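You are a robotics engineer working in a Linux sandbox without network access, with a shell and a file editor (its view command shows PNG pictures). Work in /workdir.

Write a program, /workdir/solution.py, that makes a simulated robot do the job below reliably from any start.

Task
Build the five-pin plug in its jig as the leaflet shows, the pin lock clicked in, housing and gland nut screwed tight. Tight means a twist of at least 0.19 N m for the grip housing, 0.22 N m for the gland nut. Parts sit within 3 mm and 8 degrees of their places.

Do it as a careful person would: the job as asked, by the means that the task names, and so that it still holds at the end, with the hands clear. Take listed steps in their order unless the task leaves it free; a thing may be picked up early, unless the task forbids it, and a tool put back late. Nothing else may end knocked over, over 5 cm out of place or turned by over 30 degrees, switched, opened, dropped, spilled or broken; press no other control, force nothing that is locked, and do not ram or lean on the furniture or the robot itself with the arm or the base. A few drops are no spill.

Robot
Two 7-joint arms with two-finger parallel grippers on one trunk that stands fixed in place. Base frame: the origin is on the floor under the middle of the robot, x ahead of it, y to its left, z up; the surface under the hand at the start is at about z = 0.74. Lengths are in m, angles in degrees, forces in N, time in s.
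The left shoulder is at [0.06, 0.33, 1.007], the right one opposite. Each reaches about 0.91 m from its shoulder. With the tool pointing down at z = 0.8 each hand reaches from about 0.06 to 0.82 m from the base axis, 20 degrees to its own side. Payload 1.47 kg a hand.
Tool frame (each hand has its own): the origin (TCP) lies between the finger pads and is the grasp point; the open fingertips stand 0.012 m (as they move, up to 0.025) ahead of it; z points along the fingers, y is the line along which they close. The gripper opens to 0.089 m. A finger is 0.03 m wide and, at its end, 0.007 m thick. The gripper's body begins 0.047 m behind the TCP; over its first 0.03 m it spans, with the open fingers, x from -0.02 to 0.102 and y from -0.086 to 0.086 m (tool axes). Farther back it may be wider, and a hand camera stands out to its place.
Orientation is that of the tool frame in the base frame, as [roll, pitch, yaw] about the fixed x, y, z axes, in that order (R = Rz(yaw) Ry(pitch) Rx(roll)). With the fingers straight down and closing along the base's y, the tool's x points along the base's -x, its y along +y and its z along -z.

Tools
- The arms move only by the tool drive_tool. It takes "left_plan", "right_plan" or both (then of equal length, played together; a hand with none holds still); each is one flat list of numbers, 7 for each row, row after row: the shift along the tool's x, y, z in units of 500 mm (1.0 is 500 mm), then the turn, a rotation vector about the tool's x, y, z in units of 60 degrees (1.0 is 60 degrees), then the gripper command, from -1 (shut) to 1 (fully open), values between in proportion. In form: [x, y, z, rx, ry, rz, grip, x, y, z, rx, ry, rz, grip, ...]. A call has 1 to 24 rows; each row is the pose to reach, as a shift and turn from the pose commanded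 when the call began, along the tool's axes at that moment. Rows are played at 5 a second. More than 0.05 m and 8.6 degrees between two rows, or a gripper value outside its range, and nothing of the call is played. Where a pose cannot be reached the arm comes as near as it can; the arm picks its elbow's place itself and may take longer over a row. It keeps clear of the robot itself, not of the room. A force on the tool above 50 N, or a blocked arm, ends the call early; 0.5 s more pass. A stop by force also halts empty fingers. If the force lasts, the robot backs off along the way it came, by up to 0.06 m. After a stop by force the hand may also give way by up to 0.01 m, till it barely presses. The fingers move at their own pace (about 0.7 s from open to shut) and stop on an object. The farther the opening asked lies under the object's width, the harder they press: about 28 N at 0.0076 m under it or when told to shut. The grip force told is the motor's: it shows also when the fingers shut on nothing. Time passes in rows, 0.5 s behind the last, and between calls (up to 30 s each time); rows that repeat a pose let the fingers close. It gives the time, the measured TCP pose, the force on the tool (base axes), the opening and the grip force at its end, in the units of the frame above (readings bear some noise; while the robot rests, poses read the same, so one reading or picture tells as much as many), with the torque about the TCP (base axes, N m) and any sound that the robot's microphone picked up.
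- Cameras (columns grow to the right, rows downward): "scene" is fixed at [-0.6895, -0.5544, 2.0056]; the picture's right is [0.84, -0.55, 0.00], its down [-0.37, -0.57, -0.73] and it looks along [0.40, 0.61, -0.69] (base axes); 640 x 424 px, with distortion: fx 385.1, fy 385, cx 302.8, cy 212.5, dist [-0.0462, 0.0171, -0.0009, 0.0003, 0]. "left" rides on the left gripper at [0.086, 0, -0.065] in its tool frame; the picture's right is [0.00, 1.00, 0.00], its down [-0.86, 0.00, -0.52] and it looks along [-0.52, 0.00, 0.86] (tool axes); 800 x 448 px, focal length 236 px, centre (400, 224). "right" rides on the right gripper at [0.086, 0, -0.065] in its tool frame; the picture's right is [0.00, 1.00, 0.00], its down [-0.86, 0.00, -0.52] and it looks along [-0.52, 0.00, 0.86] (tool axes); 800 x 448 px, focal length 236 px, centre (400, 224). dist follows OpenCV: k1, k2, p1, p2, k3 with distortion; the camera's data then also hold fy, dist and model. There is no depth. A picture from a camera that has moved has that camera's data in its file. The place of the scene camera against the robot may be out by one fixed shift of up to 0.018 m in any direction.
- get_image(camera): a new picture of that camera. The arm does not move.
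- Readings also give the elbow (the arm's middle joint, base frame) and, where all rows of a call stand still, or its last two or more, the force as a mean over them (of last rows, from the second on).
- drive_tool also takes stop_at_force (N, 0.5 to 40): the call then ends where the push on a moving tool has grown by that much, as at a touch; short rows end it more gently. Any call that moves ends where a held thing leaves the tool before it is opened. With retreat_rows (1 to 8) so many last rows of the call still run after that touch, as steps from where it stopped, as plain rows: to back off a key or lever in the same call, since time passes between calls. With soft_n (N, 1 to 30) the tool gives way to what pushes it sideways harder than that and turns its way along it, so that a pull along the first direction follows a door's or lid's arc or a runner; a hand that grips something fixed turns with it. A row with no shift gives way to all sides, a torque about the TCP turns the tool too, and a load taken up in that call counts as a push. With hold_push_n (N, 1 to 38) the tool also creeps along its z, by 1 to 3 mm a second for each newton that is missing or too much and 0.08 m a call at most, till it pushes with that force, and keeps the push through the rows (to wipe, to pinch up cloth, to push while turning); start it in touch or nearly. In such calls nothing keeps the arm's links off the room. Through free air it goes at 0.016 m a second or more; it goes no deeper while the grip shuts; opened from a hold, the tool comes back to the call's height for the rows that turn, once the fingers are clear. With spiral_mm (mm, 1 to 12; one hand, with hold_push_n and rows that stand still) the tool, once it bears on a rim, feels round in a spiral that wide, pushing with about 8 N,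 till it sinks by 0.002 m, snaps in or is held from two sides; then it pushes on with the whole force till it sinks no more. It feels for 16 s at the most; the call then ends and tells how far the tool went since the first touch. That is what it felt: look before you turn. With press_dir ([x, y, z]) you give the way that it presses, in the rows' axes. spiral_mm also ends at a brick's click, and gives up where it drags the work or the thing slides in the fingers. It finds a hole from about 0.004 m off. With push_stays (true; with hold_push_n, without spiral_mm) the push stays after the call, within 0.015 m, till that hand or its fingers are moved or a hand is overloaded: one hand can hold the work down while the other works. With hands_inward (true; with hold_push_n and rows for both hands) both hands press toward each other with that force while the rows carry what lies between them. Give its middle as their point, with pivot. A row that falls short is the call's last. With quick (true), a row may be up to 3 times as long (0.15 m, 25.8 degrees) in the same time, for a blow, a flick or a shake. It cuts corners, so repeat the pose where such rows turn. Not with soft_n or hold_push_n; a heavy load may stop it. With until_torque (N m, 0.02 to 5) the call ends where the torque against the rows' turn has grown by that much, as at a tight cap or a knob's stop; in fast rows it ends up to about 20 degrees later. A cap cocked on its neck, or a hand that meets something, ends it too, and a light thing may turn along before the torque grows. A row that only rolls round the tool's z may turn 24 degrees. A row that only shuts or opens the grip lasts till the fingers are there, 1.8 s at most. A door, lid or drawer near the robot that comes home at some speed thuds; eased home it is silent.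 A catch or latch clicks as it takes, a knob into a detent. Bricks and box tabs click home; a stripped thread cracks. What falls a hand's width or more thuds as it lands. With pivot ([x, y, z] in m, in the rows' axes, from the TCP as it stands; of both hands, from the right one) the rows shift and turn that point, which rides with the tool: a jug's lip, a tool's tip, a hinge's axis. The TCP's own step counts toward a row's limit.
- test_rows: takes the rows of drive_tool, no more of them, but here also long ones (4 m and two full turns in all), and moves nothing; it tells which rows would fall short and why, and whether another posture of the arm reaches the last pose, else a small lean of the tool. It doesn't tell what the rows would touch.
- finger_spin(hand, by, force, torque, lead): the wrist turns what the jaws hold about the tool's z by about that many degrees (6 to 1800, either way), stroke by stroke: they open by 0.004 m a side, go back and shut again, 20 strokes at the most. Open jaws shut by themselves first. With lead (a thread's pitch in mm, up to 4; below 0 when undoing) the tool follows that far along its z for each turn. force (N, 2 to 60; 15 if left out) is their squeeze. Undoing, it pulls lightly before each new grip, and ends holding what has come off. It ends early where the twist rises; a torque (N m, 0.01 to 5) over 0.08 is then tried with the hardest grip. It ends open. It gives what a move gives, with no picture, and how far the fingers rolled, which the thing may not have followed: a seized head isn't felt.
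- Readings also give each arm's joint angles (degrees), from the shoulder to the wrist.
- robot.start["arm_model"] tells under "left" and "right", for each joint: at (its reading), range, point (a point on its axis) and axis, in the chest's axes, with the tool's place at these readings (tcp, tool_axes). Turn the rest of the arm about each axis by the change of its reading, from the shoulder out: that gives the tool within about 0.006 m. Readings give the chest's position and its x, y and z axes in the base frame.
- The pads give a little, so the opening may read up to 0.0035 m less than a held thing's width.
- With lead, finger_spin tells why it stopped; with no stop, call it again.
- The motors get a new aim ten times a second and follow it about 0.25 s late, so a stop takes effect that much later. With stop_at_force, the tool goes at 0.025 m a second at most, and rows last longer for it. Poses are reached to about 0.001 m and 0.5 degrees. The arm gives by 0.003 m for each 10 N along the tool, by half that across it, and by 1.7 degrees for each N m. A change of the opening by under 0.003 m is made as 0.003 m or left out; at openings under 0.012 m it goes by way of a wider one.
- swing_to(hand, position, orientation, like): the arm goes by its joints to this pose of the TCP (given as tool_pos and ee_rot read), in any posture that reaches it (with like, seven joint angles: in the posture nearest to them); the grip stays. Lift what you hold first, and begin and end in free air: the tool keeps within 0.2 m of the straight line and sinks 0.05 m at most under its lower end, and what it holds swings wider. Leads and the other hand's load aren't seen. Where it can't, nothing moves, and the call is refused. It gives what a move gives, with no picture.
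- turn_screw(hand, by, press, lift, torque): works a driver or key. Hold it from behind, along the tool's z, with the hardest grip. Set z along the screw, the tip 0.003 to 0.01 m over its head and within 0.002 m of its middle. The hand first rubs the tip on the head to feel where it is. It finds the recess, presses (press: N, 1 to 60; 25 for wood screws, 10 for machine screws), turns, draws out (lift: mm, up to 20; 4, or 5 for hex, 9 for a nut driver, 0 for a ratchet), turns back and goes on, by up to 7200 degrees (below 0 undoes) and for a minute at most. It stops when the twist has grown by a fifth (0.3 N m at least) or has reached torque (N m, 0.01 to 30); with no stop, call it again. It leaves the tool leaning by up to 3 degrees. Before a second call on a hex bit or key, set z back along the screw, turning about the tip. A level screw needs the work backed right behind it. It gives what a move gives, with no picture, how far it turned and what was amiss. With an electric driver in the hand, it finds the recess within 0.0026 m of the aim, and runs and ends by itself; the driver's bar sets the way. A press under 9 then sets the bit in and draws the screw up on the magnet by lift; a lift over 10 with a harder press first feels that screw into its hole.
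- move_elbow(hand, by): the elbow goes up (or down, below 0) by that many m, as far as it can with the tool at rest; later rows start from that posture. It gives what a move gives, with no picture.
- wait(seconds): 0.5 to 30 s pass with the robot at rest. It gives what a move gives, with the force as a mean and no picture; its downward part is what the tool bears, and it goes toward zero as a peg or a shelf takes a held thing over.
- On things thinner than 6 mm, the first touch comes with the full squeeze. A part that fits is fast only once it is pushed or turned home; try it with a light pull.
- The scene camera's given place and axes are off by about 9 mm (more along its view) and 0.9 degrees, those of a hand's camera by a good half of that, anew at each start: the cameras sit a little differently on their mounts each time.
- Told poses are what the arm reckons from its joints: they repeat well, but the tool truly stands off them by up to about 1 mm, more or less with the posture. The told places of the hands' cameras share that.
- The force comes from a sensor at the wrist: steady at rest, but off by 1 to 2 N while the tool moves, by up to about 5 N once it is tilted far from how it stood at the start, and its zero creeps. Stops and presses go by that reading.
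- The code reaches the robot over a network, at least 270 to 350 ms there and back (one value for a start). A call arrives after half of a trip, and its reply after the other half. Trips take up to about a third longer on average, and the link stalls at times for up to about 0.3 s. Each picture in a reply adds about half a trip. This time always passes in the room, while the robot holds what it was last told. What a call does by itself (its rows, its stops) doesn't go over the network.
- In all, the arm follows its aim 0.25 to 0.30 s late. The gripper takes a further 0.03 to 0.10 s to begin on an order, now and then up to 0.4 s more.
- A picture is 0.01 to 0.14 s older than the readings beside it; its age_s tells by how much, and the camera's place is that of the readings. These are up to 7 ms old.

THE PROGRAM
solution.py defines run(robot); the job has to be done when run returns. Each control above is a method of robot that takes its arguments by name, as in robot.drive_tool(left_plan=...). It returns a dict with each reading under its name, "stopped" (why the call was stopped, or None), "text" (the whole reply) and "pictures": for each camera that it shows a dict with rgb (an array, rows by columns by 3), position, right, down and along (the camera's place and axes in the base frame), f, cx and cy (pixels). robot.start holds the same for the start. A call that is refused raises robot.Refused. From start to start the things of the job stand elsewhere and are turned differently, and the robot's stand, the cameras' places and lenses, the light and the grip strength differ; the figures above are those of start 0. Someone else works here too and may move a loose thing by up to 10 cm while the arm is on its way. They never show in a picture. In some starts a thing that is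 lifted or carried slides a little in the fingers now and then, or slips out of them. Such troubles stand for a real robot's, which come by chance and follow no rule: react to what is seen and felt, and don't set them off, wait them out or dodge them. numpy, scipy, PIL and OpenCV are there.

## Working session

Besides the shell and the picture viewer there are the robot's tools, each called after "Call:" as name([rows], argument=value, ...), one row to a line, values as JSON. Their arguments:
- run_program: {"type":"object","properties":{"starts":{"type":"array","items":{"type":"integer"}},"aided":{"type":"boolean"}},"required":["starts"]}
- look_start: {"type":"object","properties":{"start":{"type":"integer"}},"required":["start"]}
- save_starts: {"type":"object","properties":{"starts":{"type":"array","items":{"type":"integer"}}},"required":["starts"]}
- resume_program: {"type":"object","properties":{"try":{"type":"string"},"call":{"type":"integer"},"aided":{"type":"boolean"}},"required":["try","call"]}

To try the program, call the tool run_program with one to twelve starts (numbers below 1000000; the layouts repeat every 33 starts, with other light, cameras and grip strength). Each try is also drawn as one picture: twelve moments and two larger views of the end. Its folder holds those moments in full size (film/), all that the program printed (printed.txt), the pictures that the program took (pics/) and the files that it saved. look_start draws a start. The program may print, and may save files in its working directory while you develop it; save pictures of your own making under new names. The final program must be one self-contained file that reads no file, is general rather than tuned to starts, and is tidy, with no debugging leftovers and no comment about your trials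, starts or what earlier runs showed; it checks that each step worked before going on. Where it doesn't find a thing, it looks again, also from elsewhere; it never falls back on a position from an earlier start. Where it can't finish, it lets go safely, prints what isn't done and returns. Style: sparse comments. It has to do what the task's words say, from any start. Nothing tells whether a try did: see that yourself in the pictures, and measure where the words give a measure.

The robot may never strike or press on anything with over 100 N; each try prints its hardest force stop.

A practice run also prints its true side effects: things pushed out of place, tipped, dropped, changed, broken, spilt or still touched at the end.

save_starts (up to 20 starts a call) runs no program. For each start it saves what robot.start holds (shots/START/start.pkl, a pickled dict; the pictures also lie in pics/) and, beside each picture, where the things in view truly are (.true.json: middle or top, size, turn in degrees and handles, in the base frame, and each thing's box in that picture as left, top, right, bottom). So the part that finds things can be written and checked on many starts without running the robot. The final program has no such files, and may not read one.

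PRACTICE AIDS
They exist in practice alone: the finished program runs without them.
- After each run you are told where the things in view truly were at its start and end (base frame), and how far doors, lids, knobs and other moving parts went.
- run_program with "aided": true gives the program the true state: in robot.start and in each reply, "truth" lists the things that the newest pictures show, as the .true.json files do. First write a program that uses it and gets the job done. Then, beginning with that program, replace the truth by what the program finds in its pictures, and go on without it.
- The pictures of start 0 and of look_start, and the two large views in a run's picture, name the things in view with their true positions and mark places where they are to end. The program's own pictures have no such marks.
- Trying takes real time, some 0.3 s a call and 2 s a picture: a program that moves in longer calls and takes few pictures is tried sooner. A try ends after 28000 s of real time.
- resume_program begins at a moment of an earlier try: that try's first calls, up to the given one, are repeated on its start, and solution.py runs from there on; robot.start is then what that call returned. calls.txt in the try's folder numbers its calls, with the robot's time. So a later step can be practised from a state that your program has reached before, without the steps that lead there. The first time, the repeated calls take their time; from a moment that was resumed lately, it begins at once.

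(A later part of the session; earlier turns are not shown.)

View /workdir/v/m.png

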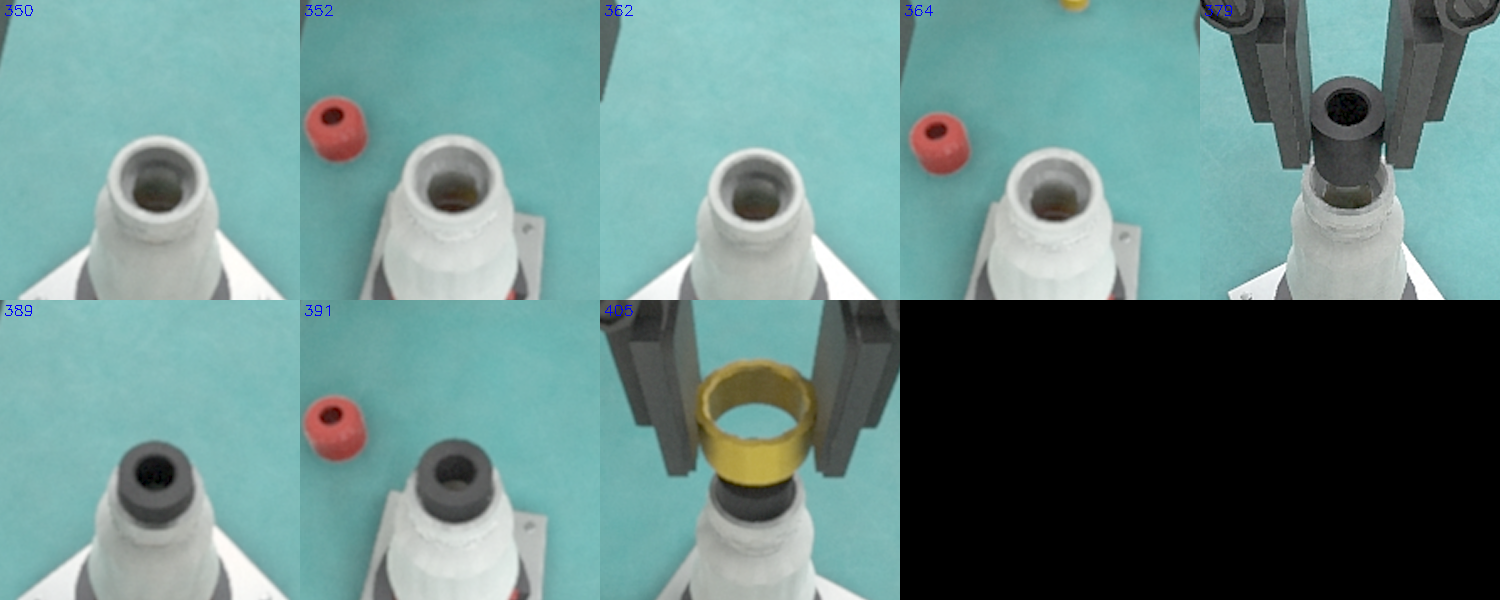

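```bash
cd /workdir && cat src/f_job.py
```

```text
# ---------------------------------------------------------------- the job

SEAT = TABLE + 12
JIG_TOP = TABLE + 34
PIN_TOPS = SEAT + 82
NECK = SEAT + 155
TWIST = 0.35
SURVEY = ((440, 360), (620, 360), (620, 100), (440, 100))
WIDER_SURVEY = ((340, 200), (500, 560), (690, 480), (700, 230), (520, -40))
JIG_VIEWS = ((-30, 20, 110), (-105, 0, 90), (-180, -20, 110), (-180, 0, 150), (-255, 0, 90), (-330, 0, 100))


class Part:
    """A part and its seat: a spot on a base part or the jig, and the height of its foot above all, on the rim and home.

    step: the spacing of tries; key: its turn against the base, if that matters; hidden: up to where it is covered;
    slack: how far above home it counts as in.
    """

    def __init__(self, shape, base, spot, clear, entry, home, step, key=None, hidden=0, slack=5):
        self.shape, self.base, self.spot, self.step, self.key, self.hidden = shape, base, spot, step, key, hidden
        self.name, self.is_pin = shape.name, shape in (PIN, EARTH)
        self.clear, self.entry, self.home, self.slack = clear, entry, home, slack
        self.lowest = max(home, PIN_TOPS + 3 - shape.low) if self.is_pin else home

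    def seated(self, base):
        return frame(turn(z=bearing(base[:3, 0]) + (self.key or 0)), np.r_[apply(base, self.spot)[:2], self.home])

    def goal(self, base, z):
        pose = self.seated(base)
        key = None if self.key is None else bearing(pose[:3, 0])
        return Goal(np.r_[pose[:2, 3], z], key, lift=self.clear + 8 - z, pitch_limit=62)


FRONT_SHELL = Part(SHELL, None, 12 * UP, JIG_TOP, JIG_TOP, SEAT, 1.4, key=180, hidden=JIG_TOP + 2)
PINS = [Part(shape, FRONT_SHELL, hole + 58 * UP, PIN_TOPS, SEAT + 58, PIN_TOPS - shape.height, 1.8, hidden=SEAT + 69)
        for shape, hole in zip((EARTH, PIN, PIN, PIN, PIN), PIN_CIRCLE)]
PIN_LOCK = Part(LOCK, FRONT_SHELL, 60 * UP, PIN_TOPS, PIN_TOPS, SEAT + 62, 0.9, key=0, hidden=SEAT + 66, slack=4)
GRIP_HOUSING = Part(HOUSING, FRONT_SHELL, 60 * UP, SEAT + 101, SEAT + 68, SEAT + 58, 1.4)
CORD_SEAL = Part(SEAL, GRIP_HOUSING, 105 * UP, NECK, NECK, NECK - 10, 1.1, hidden=NECK + 1)
CLAMP_RING = Part(RING, GRIP_HOUSING, 105 * UP, NECK + 11, NECK + 11, NECK, 0.9)
GLAND_NUT = Part(NUT, GRIP_HOUSING, 105 * UP, NECK + 14, NECK + 14, NECK - 4, 1.2, slack=10)
LOOSE = (FRONT_SHELL, PIN_LOCK, GRIP_HOUSING, CORD_SEAL, CLAMP_RING, GLAND_NUT)


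class Job:
    def __init__(self, robot):
        self.link = Link(robot)
        self.arms = [Arm(self.link, side) for side in ('left', 'right')]
        self.bench = self.map = None
        self.placed, self.slots, self.set_down, self.misses = {}, {}, set(), []

    def use(self, arm):
        for other in self.arms:
            if other is not arm or other.wound:
                other.park(self.bench)
        return arm

    def nearest(self, point):
        return min(self.arms, key=lambda arm: np.hypot(*(point - arm.shoulder)[:2]) + arm.sign)

    @property
    def main(self):
        return self.nearest(self.bench.jig[:3, 3])

    # ---- finding things

    def survey(self, stops=SURVEY):
        views = []
        for arm in sorted(self.arms, key=lambda arm: arm.parked):
            self.use(arm).parked = False
            arm.grip(88.7)
            for x, y in stops:
                way = arm.unwound(ways_at((x, y * arm.sign, 1030), 180, -25))
                if self.bench is None:
                    arm.go(way, 5.0)
                else:
                    arm.travel(way, self.bench, 5.0)
                views.append(arm.look())
            if self.bench is None:
                arm.go(arm.unwound(ways_at((440, 400 * arm.sign, 1050), 180)), 5.0)
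        return views

    def chart(self, views):
        self.map = BenchMap(views)
        (jig, a), (rack, b), (leaflet, c) = (self.map.footprint(110, 130), self.map.footprint(38, 196),
                                             self.map.footprint(50, 420, open_back=True))
        if min(a, b, c) < 0.5:
            raise Trouble('the jig, the pin rack or the leaflet was not found')
        self.bench = Bench(jig, rack, leaflet @ frame(origin=(-27, 0, 0)))
        self.bench.things.update({pin: rack @ frame(origin=(0, 30 * slot - 60, 6)) for slot, pin in enumerate(PINS)})

    def calibrate(self, arm, far_views):
        """Solves for the camera's true mount and the jig's place, as this arm reckons it."""
        self.use(arm)
        jig, sights = self.bench.jig, []
        azimuth = bearing(jig[:3, 3] - arm.shoulder)
        for roll, pitch, distance in JIG_VIEWS:
            way = viewpoint(arm, self.bench, jig[:3, 3] + 34 * UP, [azimuth + roll], pitch=pitch, distance=distance)
            arm.travel(way, self.bench, 5.0)
            view = arm.look()
            shifts = view.camera[:3, :3] @ combinations((-10, 0, 10), (-10, 0, 10), (-12, 0, 12))
            fits = [fit([view], JIG, frame(origin=shift) @ jig, AFLOAT, (8, 6, 4, 3, 2)) for shift in shifts.T]
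            sights.append((view, *max(fits, key=second)))
        for _ in range(2):
            views, good = [sight[0] for sight in sights], [(view, seen) for view, seen, share in sights if share > 0.5]
            if len(good) < 4:
                raise Trouble(f'the {arm.side} camera could not be calibrated on the jig')
            arm.mount, arm.jig = solve_mount(arm.told_mount, good, jig)
            for view in views + far_views:
                view.renew()
            sights = [(view, *fit([view], JIG, arm.jig, AFLOAT)) for view in views[:6] + far_views]

    def get_ready(self):
        self.bench = None
        for arm in sorted(self.arms, key=lambda arm: -arm.sign * arm.pose[1, 3]):
            arm.park()
        views = self.survey()
        self.chart(views)
        for arm in self.arms[::-1]:
            self.calibrate(arm, [view for view in views if view.arm is arm])
        self.chart(views)
        self.bench.jig = frame(self.main.jig[:3, :3], np.mean([arm.jig[:3, 3] for arm in self.arms], axis=0))
        for part in LOOSE:
            self.note(views, part)

    def look_round(self, arm, point, yaws=(-70, 70), skip=None):
        self.use(arm).grip(70)
        views = []
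        for yaw in bearing(point - arm.shoulder) + 180 + np.array(yaws):
            arm.travel(viewpoint(arm, self.bench, point, [yaw], skip, distance=75), self.bench, 5.0)
            views.append(arm.look())
        return views

    def sort_pins(self):
        """Finds each pin in the rack and tells the earth pin by its green band."""
        rack = self.bench.rack[:3, 3]
        views = self.look_round(self.nearest(rack), rack + 75 * UP, (-150, -60))
        shift = frame(origin=onto_brass(views, [self.bench.things[pin] for pin in PINS], 14)[0])
        found = []
        for pin in PINS:
            pose = shift @ self.bench.things[pin]
            step, cover = onto_brass(views, [pose], 4)
            pose[:3, 3] += step
            found.append((np.mean([view.banded(pose) for view in views]), cover, pose))
        earth = max(found, key=first)
        if min(map(second, found)) < 0.75 or earth[0] < 0.15:
            raise Trouble('the five pins were not made out in the rack')
        self.slots = dict(zip(PINS, [row[2] for row in sorted(found, key=lambda row: row is not earth)]))
        self.bench.rack = shift @ self.bench.rack
        self.bench.things.update(self.slots)

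    def candidates(self, views, part, near=None):
        """Likely poses of a loose part, leaving out the places of other things."""
        return [(score, pose) for score, pose in locate(views, part.shape, near)
                if score > 0.45 and self.bench.gaps(apply(pose, part.shape.middle[None]), part)[0] > 0]

    def note(self, views, part):
        """Notes the likeliest place of a loose part; true if there is one."""
        def merit(row):
            score, pose = row
            misses = sum(other is part and np.linalg.norm(place - pose[:3, 3]) < 20 for other, place in self.misses)
            return score + 0.06 * (abs(tilt_of(pose) - part.shape.rests[0]) < 1) - 0.15 * misses

        found = self.candidates(views, part)
        if found:
            self.bench.things[part] = max(found, key=merit)[1]
        return bool(found)

    def search(self, part):
        """Looks for a part on the plug, in the rack and all over the bench."""
        if self.on_plug(part) or (part.is_pin and self.on_rack(part)):
            return
        views = []
        for stops in (SURVEY, WIDER_SURVEY):
            views += self.survey(stops)
            self.map = BenchMap(views)
            for other in LOOSE:
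                if other is not part and other not in self.placed:
                    self.note(views, other)
            if self.note(views, part):
                break
        else:
            raise Trouble(f'the {part.name} was not found')
        skin = apply(self.bench.things[part], part.shape.skin)
        if self.bench.gaps(skin, part).min() < 3:
            middle = skin.mean(0)
            views = self.look_round(self.nearest(middle), middle, (-70, 0, 70), part)
            self.bench.things[part] = self.leaning(views, part, middle + 8 * UP, (40, 40, 12))

    def leaning(self, views, part, centre, span, floor=0):
        """The pose of a part that leans on something, with its middle within span of the centre."""
        for view, pin in itertools.product(views, PINS if part.is_pin else ()):
            if pin is not part and pin in self.bench.things:
                view.hide(pin.shape, self.bench.things[pin])
        return tumbled(views, part.shape, centre - span, centre + span, floor)

    def on_plug(self, part, least=0.5):
        """Looks at a seat and notes its part as placed or as caught on the rim; false if it is not there."""
        shape, arm, things = part.shape, self.main, self.bench.things
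        home = part.seated(self.base_of(arm, part))
        lifts = np.arange(0, 1 if part.is_pin else part.entry - part.home + 3, 4)
        top, things[part] = apply(home, UP * (shape.height - 5)), frame(origin=UP * lifts[-1]) @ home
        views = self.look_round(arm, top, skip=part)

        def judged(start, spread, reaches=(6, 4, 3, 2, 1.5), bonus=0.0):
            pose, share = fit(views, shape, start, spread, reaches, floor=part.hidden)
            coloured = min(view.coloured(shape, pose, part.hidden) for view in views)
            sunk = apply(home, shape.middle)[2] - apply(pose, shape.middle)[2]
            return (share + bonus) * (share > least and coloured > 0.7 and sunk < 8), pose

        results = [judged(home, (1, 1, 1, 0.5, 0.5, 3), (3, 2, 1.5), 0.1)]
        results += [judged(frame(origin=UP * lift) @ home, (3, 3, 3, 4, 4, 5)) for lift in lifts]
        if max(map(first, results)) < 0.62:
            views += self.look_round(arm, top, (0,), part)
            centre = np.r_[home[:2, 3], part.entry + max(shape.radius, 20)]
            start = self.leaning(views, part, centre, (55, 55, 30), part.hidden)
            results.append(judged(start, (2, 2, 2, 4, 4, 4), (2, 1.5), -0.05))
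        score, things[part] = max(results, key=first)
        off = np.linalg.norm((things[part] - home)[:3, 3] * [0.5, 0.5, 1])
        if not score:
            del things[part]
        elif off < part.slack and (part.is_pin or tilt_of(things[part]) < 5):
            self.settle(part, things[part], arm)
        return score > 0

    def on_rack(self, part):
        """Looks for a pin in its slot or caught on the rack; false if it is not there."""
        pose = self.slots[part]
        top = apply(pose, 70 * UP)
        views = self.look_round(self.nearest(top), top, (-150, -60))
        if onto_brass(views, [pose], 3)[1] < 0.9:
            views += self.look_round(self.nearest(top), top, (20,))
            pose = self.leaning(views, part, top - 20 * UP, (35, 70, 30), TABLE + 37)
            share = fit(views, part.shape, pose, FIXED, (1.5,), floor=TABLE + 37)[1]
            if share < 0.45 or min(view.coloured(part.shape, pose, TABLE + 37) for view in views) < 0.55:
                return False
        self.bench.things[part] = pose
        return True

    def racked(self, part):
        return part.is_pin and tilt_of(self.bench.things[part]) < 40

    def inspect(self, view, part):
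        """Finds a loose part anew in a close view, or forgets its place; true if it is where it was thought to be."""
        shape, believed = part.shape, self.bench.things[part]
        if self.racked(part):
            found, pose = onto_brass([view], [believed], 3)[1] > 0.7, believed
        else:
            results = []
            for start in [believed] + [pose for _, pose in self.candidates([view], part, believed[:3, 3])[:5]]:
                pose, share = fit([view], shape, start)
                if shape.holes and tilt_of(pose) < 20:
                    pose, green = key_turned([view], pose, shape.holes[0][1])
                    pose, share = fit([view], shape, pose)
                    share *= min(1, green / 0.15)
                alike = pose[:3, 2] @ believed[:3, 2] > 0.98
                results.append((share + (view.overlap(shape, pose) or 0) + 0.05 * alike, pose))
            score, pose = max(results, key=first)
            found, pose = score > 1.05, ring_turned(view, pose, believed) if shape is RING else pose
        self.bench.things[part] = pose
        if not found:
            del self.bench.things[part]
            self.misses.append((part, believed[:3, 3]))
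        return found and np.linalg.norm(pose[:3, 3] - believed[:3, 3]) < 15 and pose[:3, 2] @ believed[:3, 2] > 0.94

    # ---- taking and putting down

    def free_spots(self, near):
        """Bare places on the bench that the arms reach with ease, the handiest first."""
        spots = self.map.grid[::5, ::5].reshape(-1, 3)
        room = cv2.distanceTransform(np.uint8(self.map.bare > 0.9), cv2.DIST_L2, 5)[::5, ::5].ravel() * self.map.CELL
        for part, pose in self.bench.things.items():
            room = np.minimum(room, part.shape.distance(unapply(pose, spots)))
        ways = ways_at(spots + 50 * UP, -180)
        cost = np.hypot(*(spots - near)[:, :2].T) + 8 * np.maximum(95 - room, 0) + 3 * np.maximum(430 - spots[:, 0], 0)
        cost += sum(3 * np.maximum(arm.posture(ways)[0] - 540, 0) for arm in (self.main, self.nearest(near)))
        chosen = []
        for spot in spots[np.argsort(cost + 1e4 * (room < 50))[:300]]:
            if all(np.linalg.norm(spot - other) > 70 for other in chosen):
                chosen.append(spot)
        return chosen[:3]

    def resting_goals(self, part, near, tilts, spare):
        """Goals on the bench, each with the pose it leads to; the fingertips may reach past the part by spare."""
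        spots = self.free_spots(near)
        for tilt, spot, swing in itertools.product(tilts, spots, (70, -70, 110, -110, 0)):
            toward = bearing(self.nearest(spot).shoulder - spot) + swing
            if tilt % 180 or not swing:
                pose, rest = (part.shape.resting(spot, angle, toward) for angle in (tilt, part.shape.sunk(tilt)))
< truncated lines 294-322 >
..., Goal(np.r_[apply(pose, part.shape.middle)[:2], TABLE]))
        return grasp.cost if grasp else np.inf

    def pick(self, part, grasp, aside):
        """Takes a part; gives the arm and where to put it down, or None if the part is not where it was."""
        shape, things, racked = part.shape, self.bench.things, self.racked(part)
        arm, point = self.use(grasp.arm), apply(things[part], grasp.taken)
        arm.grip(max(grasp.opening, 60))
        sideways = grasp.way[3] + np.array([-70, 70])
        arm.travel(viewpoint(arm, self.bench, point, sideways, part, distance=100), self.bench, 5.0)
        views = [arm.look()]
        choice = self.inspect(views[0], part) and self.plan(part, [arm], aside)
        if not choice:
            return None
        seen = things[part]
        grasp, goal = choice
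        arm.grip(grasp.opening)
        self.bench.unreached.append(grasp.way)
        arm.travel(raised(grasp.way, HOVER), self.bench)
        views.append(arm.look())
        pose = frame(origin=onto_brass(views, [seen], 4)[0]) @ seen if racked else seen
        pose, _ = fit(views, shape, pose, (3, 3, 1, 0.7, 0.7, 3), (3, 2, 1.5), floor=TABLE + 40 * racked)
        if not racked and fit(views[1:], shape, pose, FIXED, (1.5,))[1] < 0.25:
            return None
        way = grasp.way.copy()
        way[:3] += apply(pose, grasp.taken) - apply(seen, grasp.taken)
        way[3] += wrap(bearing(pose[:3, 2]) - bearing(seen[:3, 2])) if 30 < tilt_of(pose) < 150 else 0
        arm.go(raised(way, HOVER), 0.8)
        if arm.feel(way, 6, 5) and arm.way[2] > way[2] + 3:
            raise Trouble(f'the hand met something above the {part.name}')
        self.bench.unreached.pop()
        arm.grip(grasp.width - 10)
        if not arm.holds() or not -5.5 < arm.opening - grasp.width < 5:
            raise Trouble(f'the {part.name} was not gripped')
        held = np.linalg.inv(arm.pose) @ pose
        held[1, 3] -= apply(held, grasp.taken)[1]
        del things[part]
        arm.load = part, held
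        arm.go(raised(way, HOVER if racked else 30), step=10)
        return arm, goal

    def in_hand(self, arm, view):
        """Follows the held part as it slides, swivels or rolls between the pads."""
        part, held = arm.load
        pose, axes = view.tool @ held, tool_axes(arm.way[3])
        pads = apply(view.tool, UP * (fingertip(arm.opening) - 7))
        kept, share = fit([view], part.shape, pose, (0.3, 0.4, 0.5, 0.3, 0.4, 0.3), (1.5, 1.5), axes, pivot=pads)
        results = [(share + 0.12, kept)]
        spread, reaches = (0.3, 0.4, 4, 0.3, 0.4, 0.3), (5, 3, 2, 1.5)
        changes = [(0, drop, 0, 0) for drop in range(-4, 17, 4)]
        if not part.is_pin:
            keyed = part.key is not None and tilt_of(pose) < 20
            spread, reaches = (3, 0.4, 4, 0.3, 4, 4 if keyed else 0.3), (6, 4, 2, 1.5)
            changes += itertools.product((-4, 0, 4), (-3, 3, 9), (-16, -8, 0, 8, 16), [0])
            changes += [(0, 0, 0, 5), (0, 0, 0, -5)] if keyed else []
        for side, drop, swivel, twist in changes:
            spin = turn(*axes @ [0, swivel, twist])
            start = frame(spin, pads - spin @ pads + axes @ [side, 0, 0] - drop * UP) @ pose
            slid, met = fit([view], part.shape, start, spread, reaches, axes, pivot=pads)
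            rise = slid[2, 3] - pose[2, 3]
            # Things seldom swivel or slide upward, and glints on a pin mimic small shifts.
            doubt = 0.05 * bool(swivel) + 0.12 * (rise > 2)
            results.append((met + 0.12, kept) if part.is_pin and abs(rise) < 3 else (met - doubt, slid))
        arm.load = part, np.linalg.inv(view.tool) @ max(results, key=first)[1]

    def put_down(self, arm, goals):
        part, shape = arm.load[0], arm.load[0].shape
        for goal in goals:
            way, cost = choose_place(arm, self.bench, part, arm.load[1], arm.opening, goal)
            if np.isfinite(cost):
                break
        else:
            raise Trouble(f'no room to put the {part.name} down')
        arm.travel(raised(way, 25), self.bench)
        self.in_hand(arm, arm.look())
        way = goal.way_near(arm.load[1], way)
        arm.go(raised(way, 15))
        arm.feel(raised(way, -24), 3)
        pose, tilt = arm.pose @ arm.load[1], shape.sunk(goal.tilt)
        arm.release(arm.opening + 12)
        toward = bearing(pose[:3, 2] if tilt % 180 else pose[:3, 0])
        self.bench.things[part] = shape.resting(apply(pose, shape.middle), tilt, toward)
        self.set_down.add(part)
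        arm.withdraw(45)

    # ---- putting in

    def settle(self, part, pose, arm):
        self.placed[part] = np.linalg.inv(arm.jig) @ pose
        self.bench.things[part] = self.bench.jig @ self.placed[part]

    def base_of(self, arm, part):
        return arm.jig if part.base is None else arm.jig @ self.placed[part.base]

    def line_up(self, arm, part, way):
        """Looks at the held part and its seat together; gives the way that brings the part home."""
        view = arm.look()
        self.in_hand(arm, view)
        view.hide(part.shape, view.tool @ arm.load[1])
        base = self.base_of(arm, part)
        shape, floor = (JIG, 0) if part.base is None else (part.base.shape, JIG_TOP + 2)
        seen, share = fit([view], shape, base, (0.7, 0.7, 0.3, 0.1, 0.1, 0.1), (2, 1.5), floor=floor)
        return part.goal(seen if share > 0.35 else base, part.home).way_near(arm.load[1], way)

    def insert(self, arm, part):
        """Lowers a part into its seat, trying around it while it stands on the rim, and lets go."""
        goal = part.goal(self.base_of(arm, part), part.lowest)
        way, cost = choose_place(arm, self.bench, part, arm.load[1], arm.opening, goal)
        if not np.isfinite(cost):
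            raise Trouble(f'the {part.name} cannot be put in with this grasp')
        arm.travel(raised(way, part.clear + 12 - part.lowest), self.bench)
        over, clear = part.entry + 3 - part.home, part.clear - part.home
        for offsets in search_pattern(part.step):
            aim = self.line_up(arm, part, way)
            if not arm.reaches(raised(aim, clear + 5)):
                raise Trouble(f'the {part.name} cannot be put in with this grasp')
            arm.go(raised(aim, clear + 5), 1.0)
            if part.clear == part.entry or not arm.feel(raised(aim, over + 1), 4, 5):
                for x, y, twist in offsets:
                    way = aim + ways_at(turn(z=aim[3]) @ [x, y, 0], 0 if part.key is None else twist)
                    if self.sink(arm, part, way, over):
                        arm.release(arm.opening + 10)
                        return arm.withdraw(40)
                    arm.go(raised(way, over), step=10)
            arm.rise(aim[2] + clear + 12 - arm.way[2])
        raise Trouble(f'the {part.name} does not go in')

    def sink(self, arm, part, way, over):
        """One try to get down to a way from over it; true if the part went in."""
        depth, done = -3, part.slack
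        if part.is_pin:
            hand = hand_points(arm.opening) @ axes_of(way).T
            fingertips = way[2] + hand[np.hypot(*hand[:, :2].T) < 50, 2].min()
            depth, done = max(0, PIN_TOPS + 2.5 - fingertips), over - 14
        arm.go(raised(way, over), 0.8)
        arm.feel(raised(way, depth), 4, 2.5)
        if part is PIN_LOCK and arm.way[2] - way[2] > over - 6:
            arm.wiggle(way)
        if done < arm.way[2] - way[2] < (over if part is CLAMP_RING else over - 6):
            arm.feel(raised(way, depth), 10 if part is CLAMP_RING else 7, 2.5)
        return arm.way[2] - way[2] < done

    def move(self, part, aside=False):
        """Takes a part into the plug or to a handier place; false if no hand can get at it."""
        choice = self.plan(part, self.arms, aside)
        if choice:
            arm, goal = self.pick(part, choice[0], aside) or (None, None)
            if goal:
                self.put_down(arm, [goal])
            elif arm:
                self.insert(arm, part)
                self.on_plug(part, least=0.33)
        return bool(choice)

    def make_room(self, part):
        """Frees a hemmed-in part by taking a neighbour away, or else by pushing it into the open."""
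        things = self.bench.things
        middle = apply(things[part], part.shape.middle)
        if not self.inspect(self.look_round(self.nearest(middle), middle, (0,), part)[0], part) or self.move(part):
            return
        gaps = {other: other.shape.distance(unapply(things[other], middle)) for other in LOOSE
                if other in things and other is not part and other not in self.placed}
        near = {other: things.pop(other) for other in sorted(gaps, key=gaps.get) if gaps[other] < 110}
        to_blame = near and self.plan(part, self.arms, False)
        things.update(near)
        if to_blame and any(self.move(other, aside=True) for other in near):
            return
        on_table = apply(things[part], part.shape.skin)[:, 2].min() < TABLE + 4
        push = on_table and choose_push(self.arms, self.bench, part)
        if not push:
            raise Trouble(f'the {part.name} cannot be reached')
        arm, start, end = push
        self.use(arm).grip(0)
        arm.travel(raised(start, HOVER), self.bench, 0.8)
        del things[part]
        if arm.feel(start, 4, 5) and arm.way[2] > start[2] + 2:
            raise Trouble(f'the fingers met something beside the {part.name}')
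        arm.feel(end, 8, 4)
        arm.line(arm.way + 0.15 * (start - end))
        arm.rise(part.shape.height + 10)

    def put_in(self, part):
        try:
            for _ in range(10):
                if part not in self.bench.things:
                    self.search(part)
                if part in self.placed:
                    return
                if part is CORD_SEAL and self.seal_is_wedged():
                    self.press_seal()
                elif not self.move(part):
                    self.make_room(part)
            raise Trouble(f'the {part.name} could not be put in')
        except Exception:
            self.bench.things.pop(part, None)
            raise

    # ---- clicking and screwing

    def over_plug(self, part, z, opening, lift):
        """Brings the nearer hand over a part of the plug, as upright as its reach allows; gives the way down at z."""
        arm = self.use(self.main)
        arm.grip(opening)
        axis = (arm.jig @ self.placed[part])[:2, 3]
        yaw = bearing(np.r_[axis, 0] - arm.shoulder) + 180

        def upright(height):
            ways = arm.unwound(ways_at((*axis, height), yaw, -np.arange(0, 15, 0.5)))
            return ways[np.argmax(arm.strain(ways) <= 1)]

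        arm.travel(upright(z + lift), self.bench, 0.8)
        return arm, upright(z)

    def seal_is_wedged(self):
        pose = self.bench.things[CORD_SEAL]
        return abs(pose[2, 2]) > 0.8 and NECK - 15 < apply(pose, SEAL.skin)[:, 2].min() < NECK - 2

    def press_seal(self):
        """Presses it home with shut fingers, as pulling it out would lift the plug."""
        arm, way = self.over_plug(GRIP_HOUSING, CORD_SEAL.home + SEAL.height + fingertip(0), 0, 28)
        del self.bench.things[CORD_SEAL]
        arm.feel(way, 10)
        arm.rise(28)

    def click_lock(self):
        """Presses on the lock's stem with shut fingers till it is heard to snap in."""
        arm, way = self.over_plug(FRONT_SHELL, PIN_LOCK.home + LOCK.height + fingertip(0) - 8, 0, 28)
        if not arm.feel(way, 3):
            raise Trouble('the stem of the pin lock was not felt')
        for force in (14, 20, 25, 30):
            if not self.link.snapped:
                arm.stay(6, hold_push_n=force)
        arm.rise(28)
        if not self.link.snapped:
            raise Trouble('the pin lock did not click')

    def tighten(self, part, grip, lead, foot):
        """Screws a part down, taken at the height grip, till it holds the twist; foot is where it has to end."""
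        shape = part.shape
        width = 2 * shape.radius_at(np.mean(shape.zone))
        arm, way = self.over_plug(part, part.home + grip + fingertip(width), width + 18, shape.height - grip + 12)
        if arm.feel(way, 6, 5):
            raise Trouble(f'the fingers met something beside the {part.name}')
        tight = any(arm.spin(720, lead, TWIST) for _ in range(3))
        arm.withdraw(10)
        pose = arm.jig @ self.placed[part]
        pose[2, 3] = foot
        views = self.look_round(arm, apply(pose, UP * (shape.height - 10)), skip=part)
        pose, share = fit(views, shape, pose, (2, 2, 3, 0.3, 0.3, 0.1))
        if not tight or share < 0.3 or abs(pose[2, 3] - foot) > 2.5:
            raise Trouble(f'the {part.name} is not screwed down tight')
        self.settle(part, pose, arm)

    # ---- the leaflet's steps

    def steps(self):
        def putting_in(*parts):
            return [(f'putting in the {part.name}', partial(self.put_in, part)) for part in parts]

        return [('finding the things', self.get_ready), ('finding the pins', self.sort_pins),
                *putting_in(FRONT_SHELL, *PINS, PIN_LOCK), ('clicking the pin lock in', self.click_lock),
                *putting_in(GRIP_HOUSING),
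                ('tightening the grip housing', partial(self.tighten, GRIP_HOUSING, 52, 4, NECK - HOUSING.height)),
                *putting_in(CORD_SEAL, CLAMP_RING, GLAND_NUT),
                ('tightening the gland nut', partial(self.tighten, GLAND_NUT, 6, 3, NECK - 14))]

    def recover(self):
        """Lifts the hands clear after a mishap and puts down what they still hold."""
        for arm in self.arms:
            if arm.load is None and arm.holds():
                arm.release(arm.opening + 10)
            if not arm.parked:
                with suppress(Trouble):
                    arm.rise(max(40, TABLE + 140 - arm.way[2]))
            if arm.load:
                part, present = arm.load[0], tilt_of(arm.pose @ arm.load[1])
                tilts = sorted(part.shape.rests + part.shape.leans, key=lambda tilt: abs(tilt - present))
                goals = map(first, self.resting_goals(part, arm.way[:3], tilts, 16))
                self.put_down(self.use(arm), goals)

    def attempt(self, name, step):
        for failures in range(8):
            try:
                if failures:
                    self.recover()
                step()
                return True
            except Exception as trouble:
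                print(f'While {name}: {trouble}')
        return False

    def run(self):
        steps = self.steps()
        while steps and self.attempt(*steps[0]):
            steps.pop(0)
        if steps:
            print('Not done:', ', '.join(dict.fromkeys(map(first, steps))))
            with suppress(Exception):
                self.recover()
        for arm in self.arms:
            with suppress(Exception):
                arm.park(self.bench)


def run(robot):
    Job(robot).run()
```

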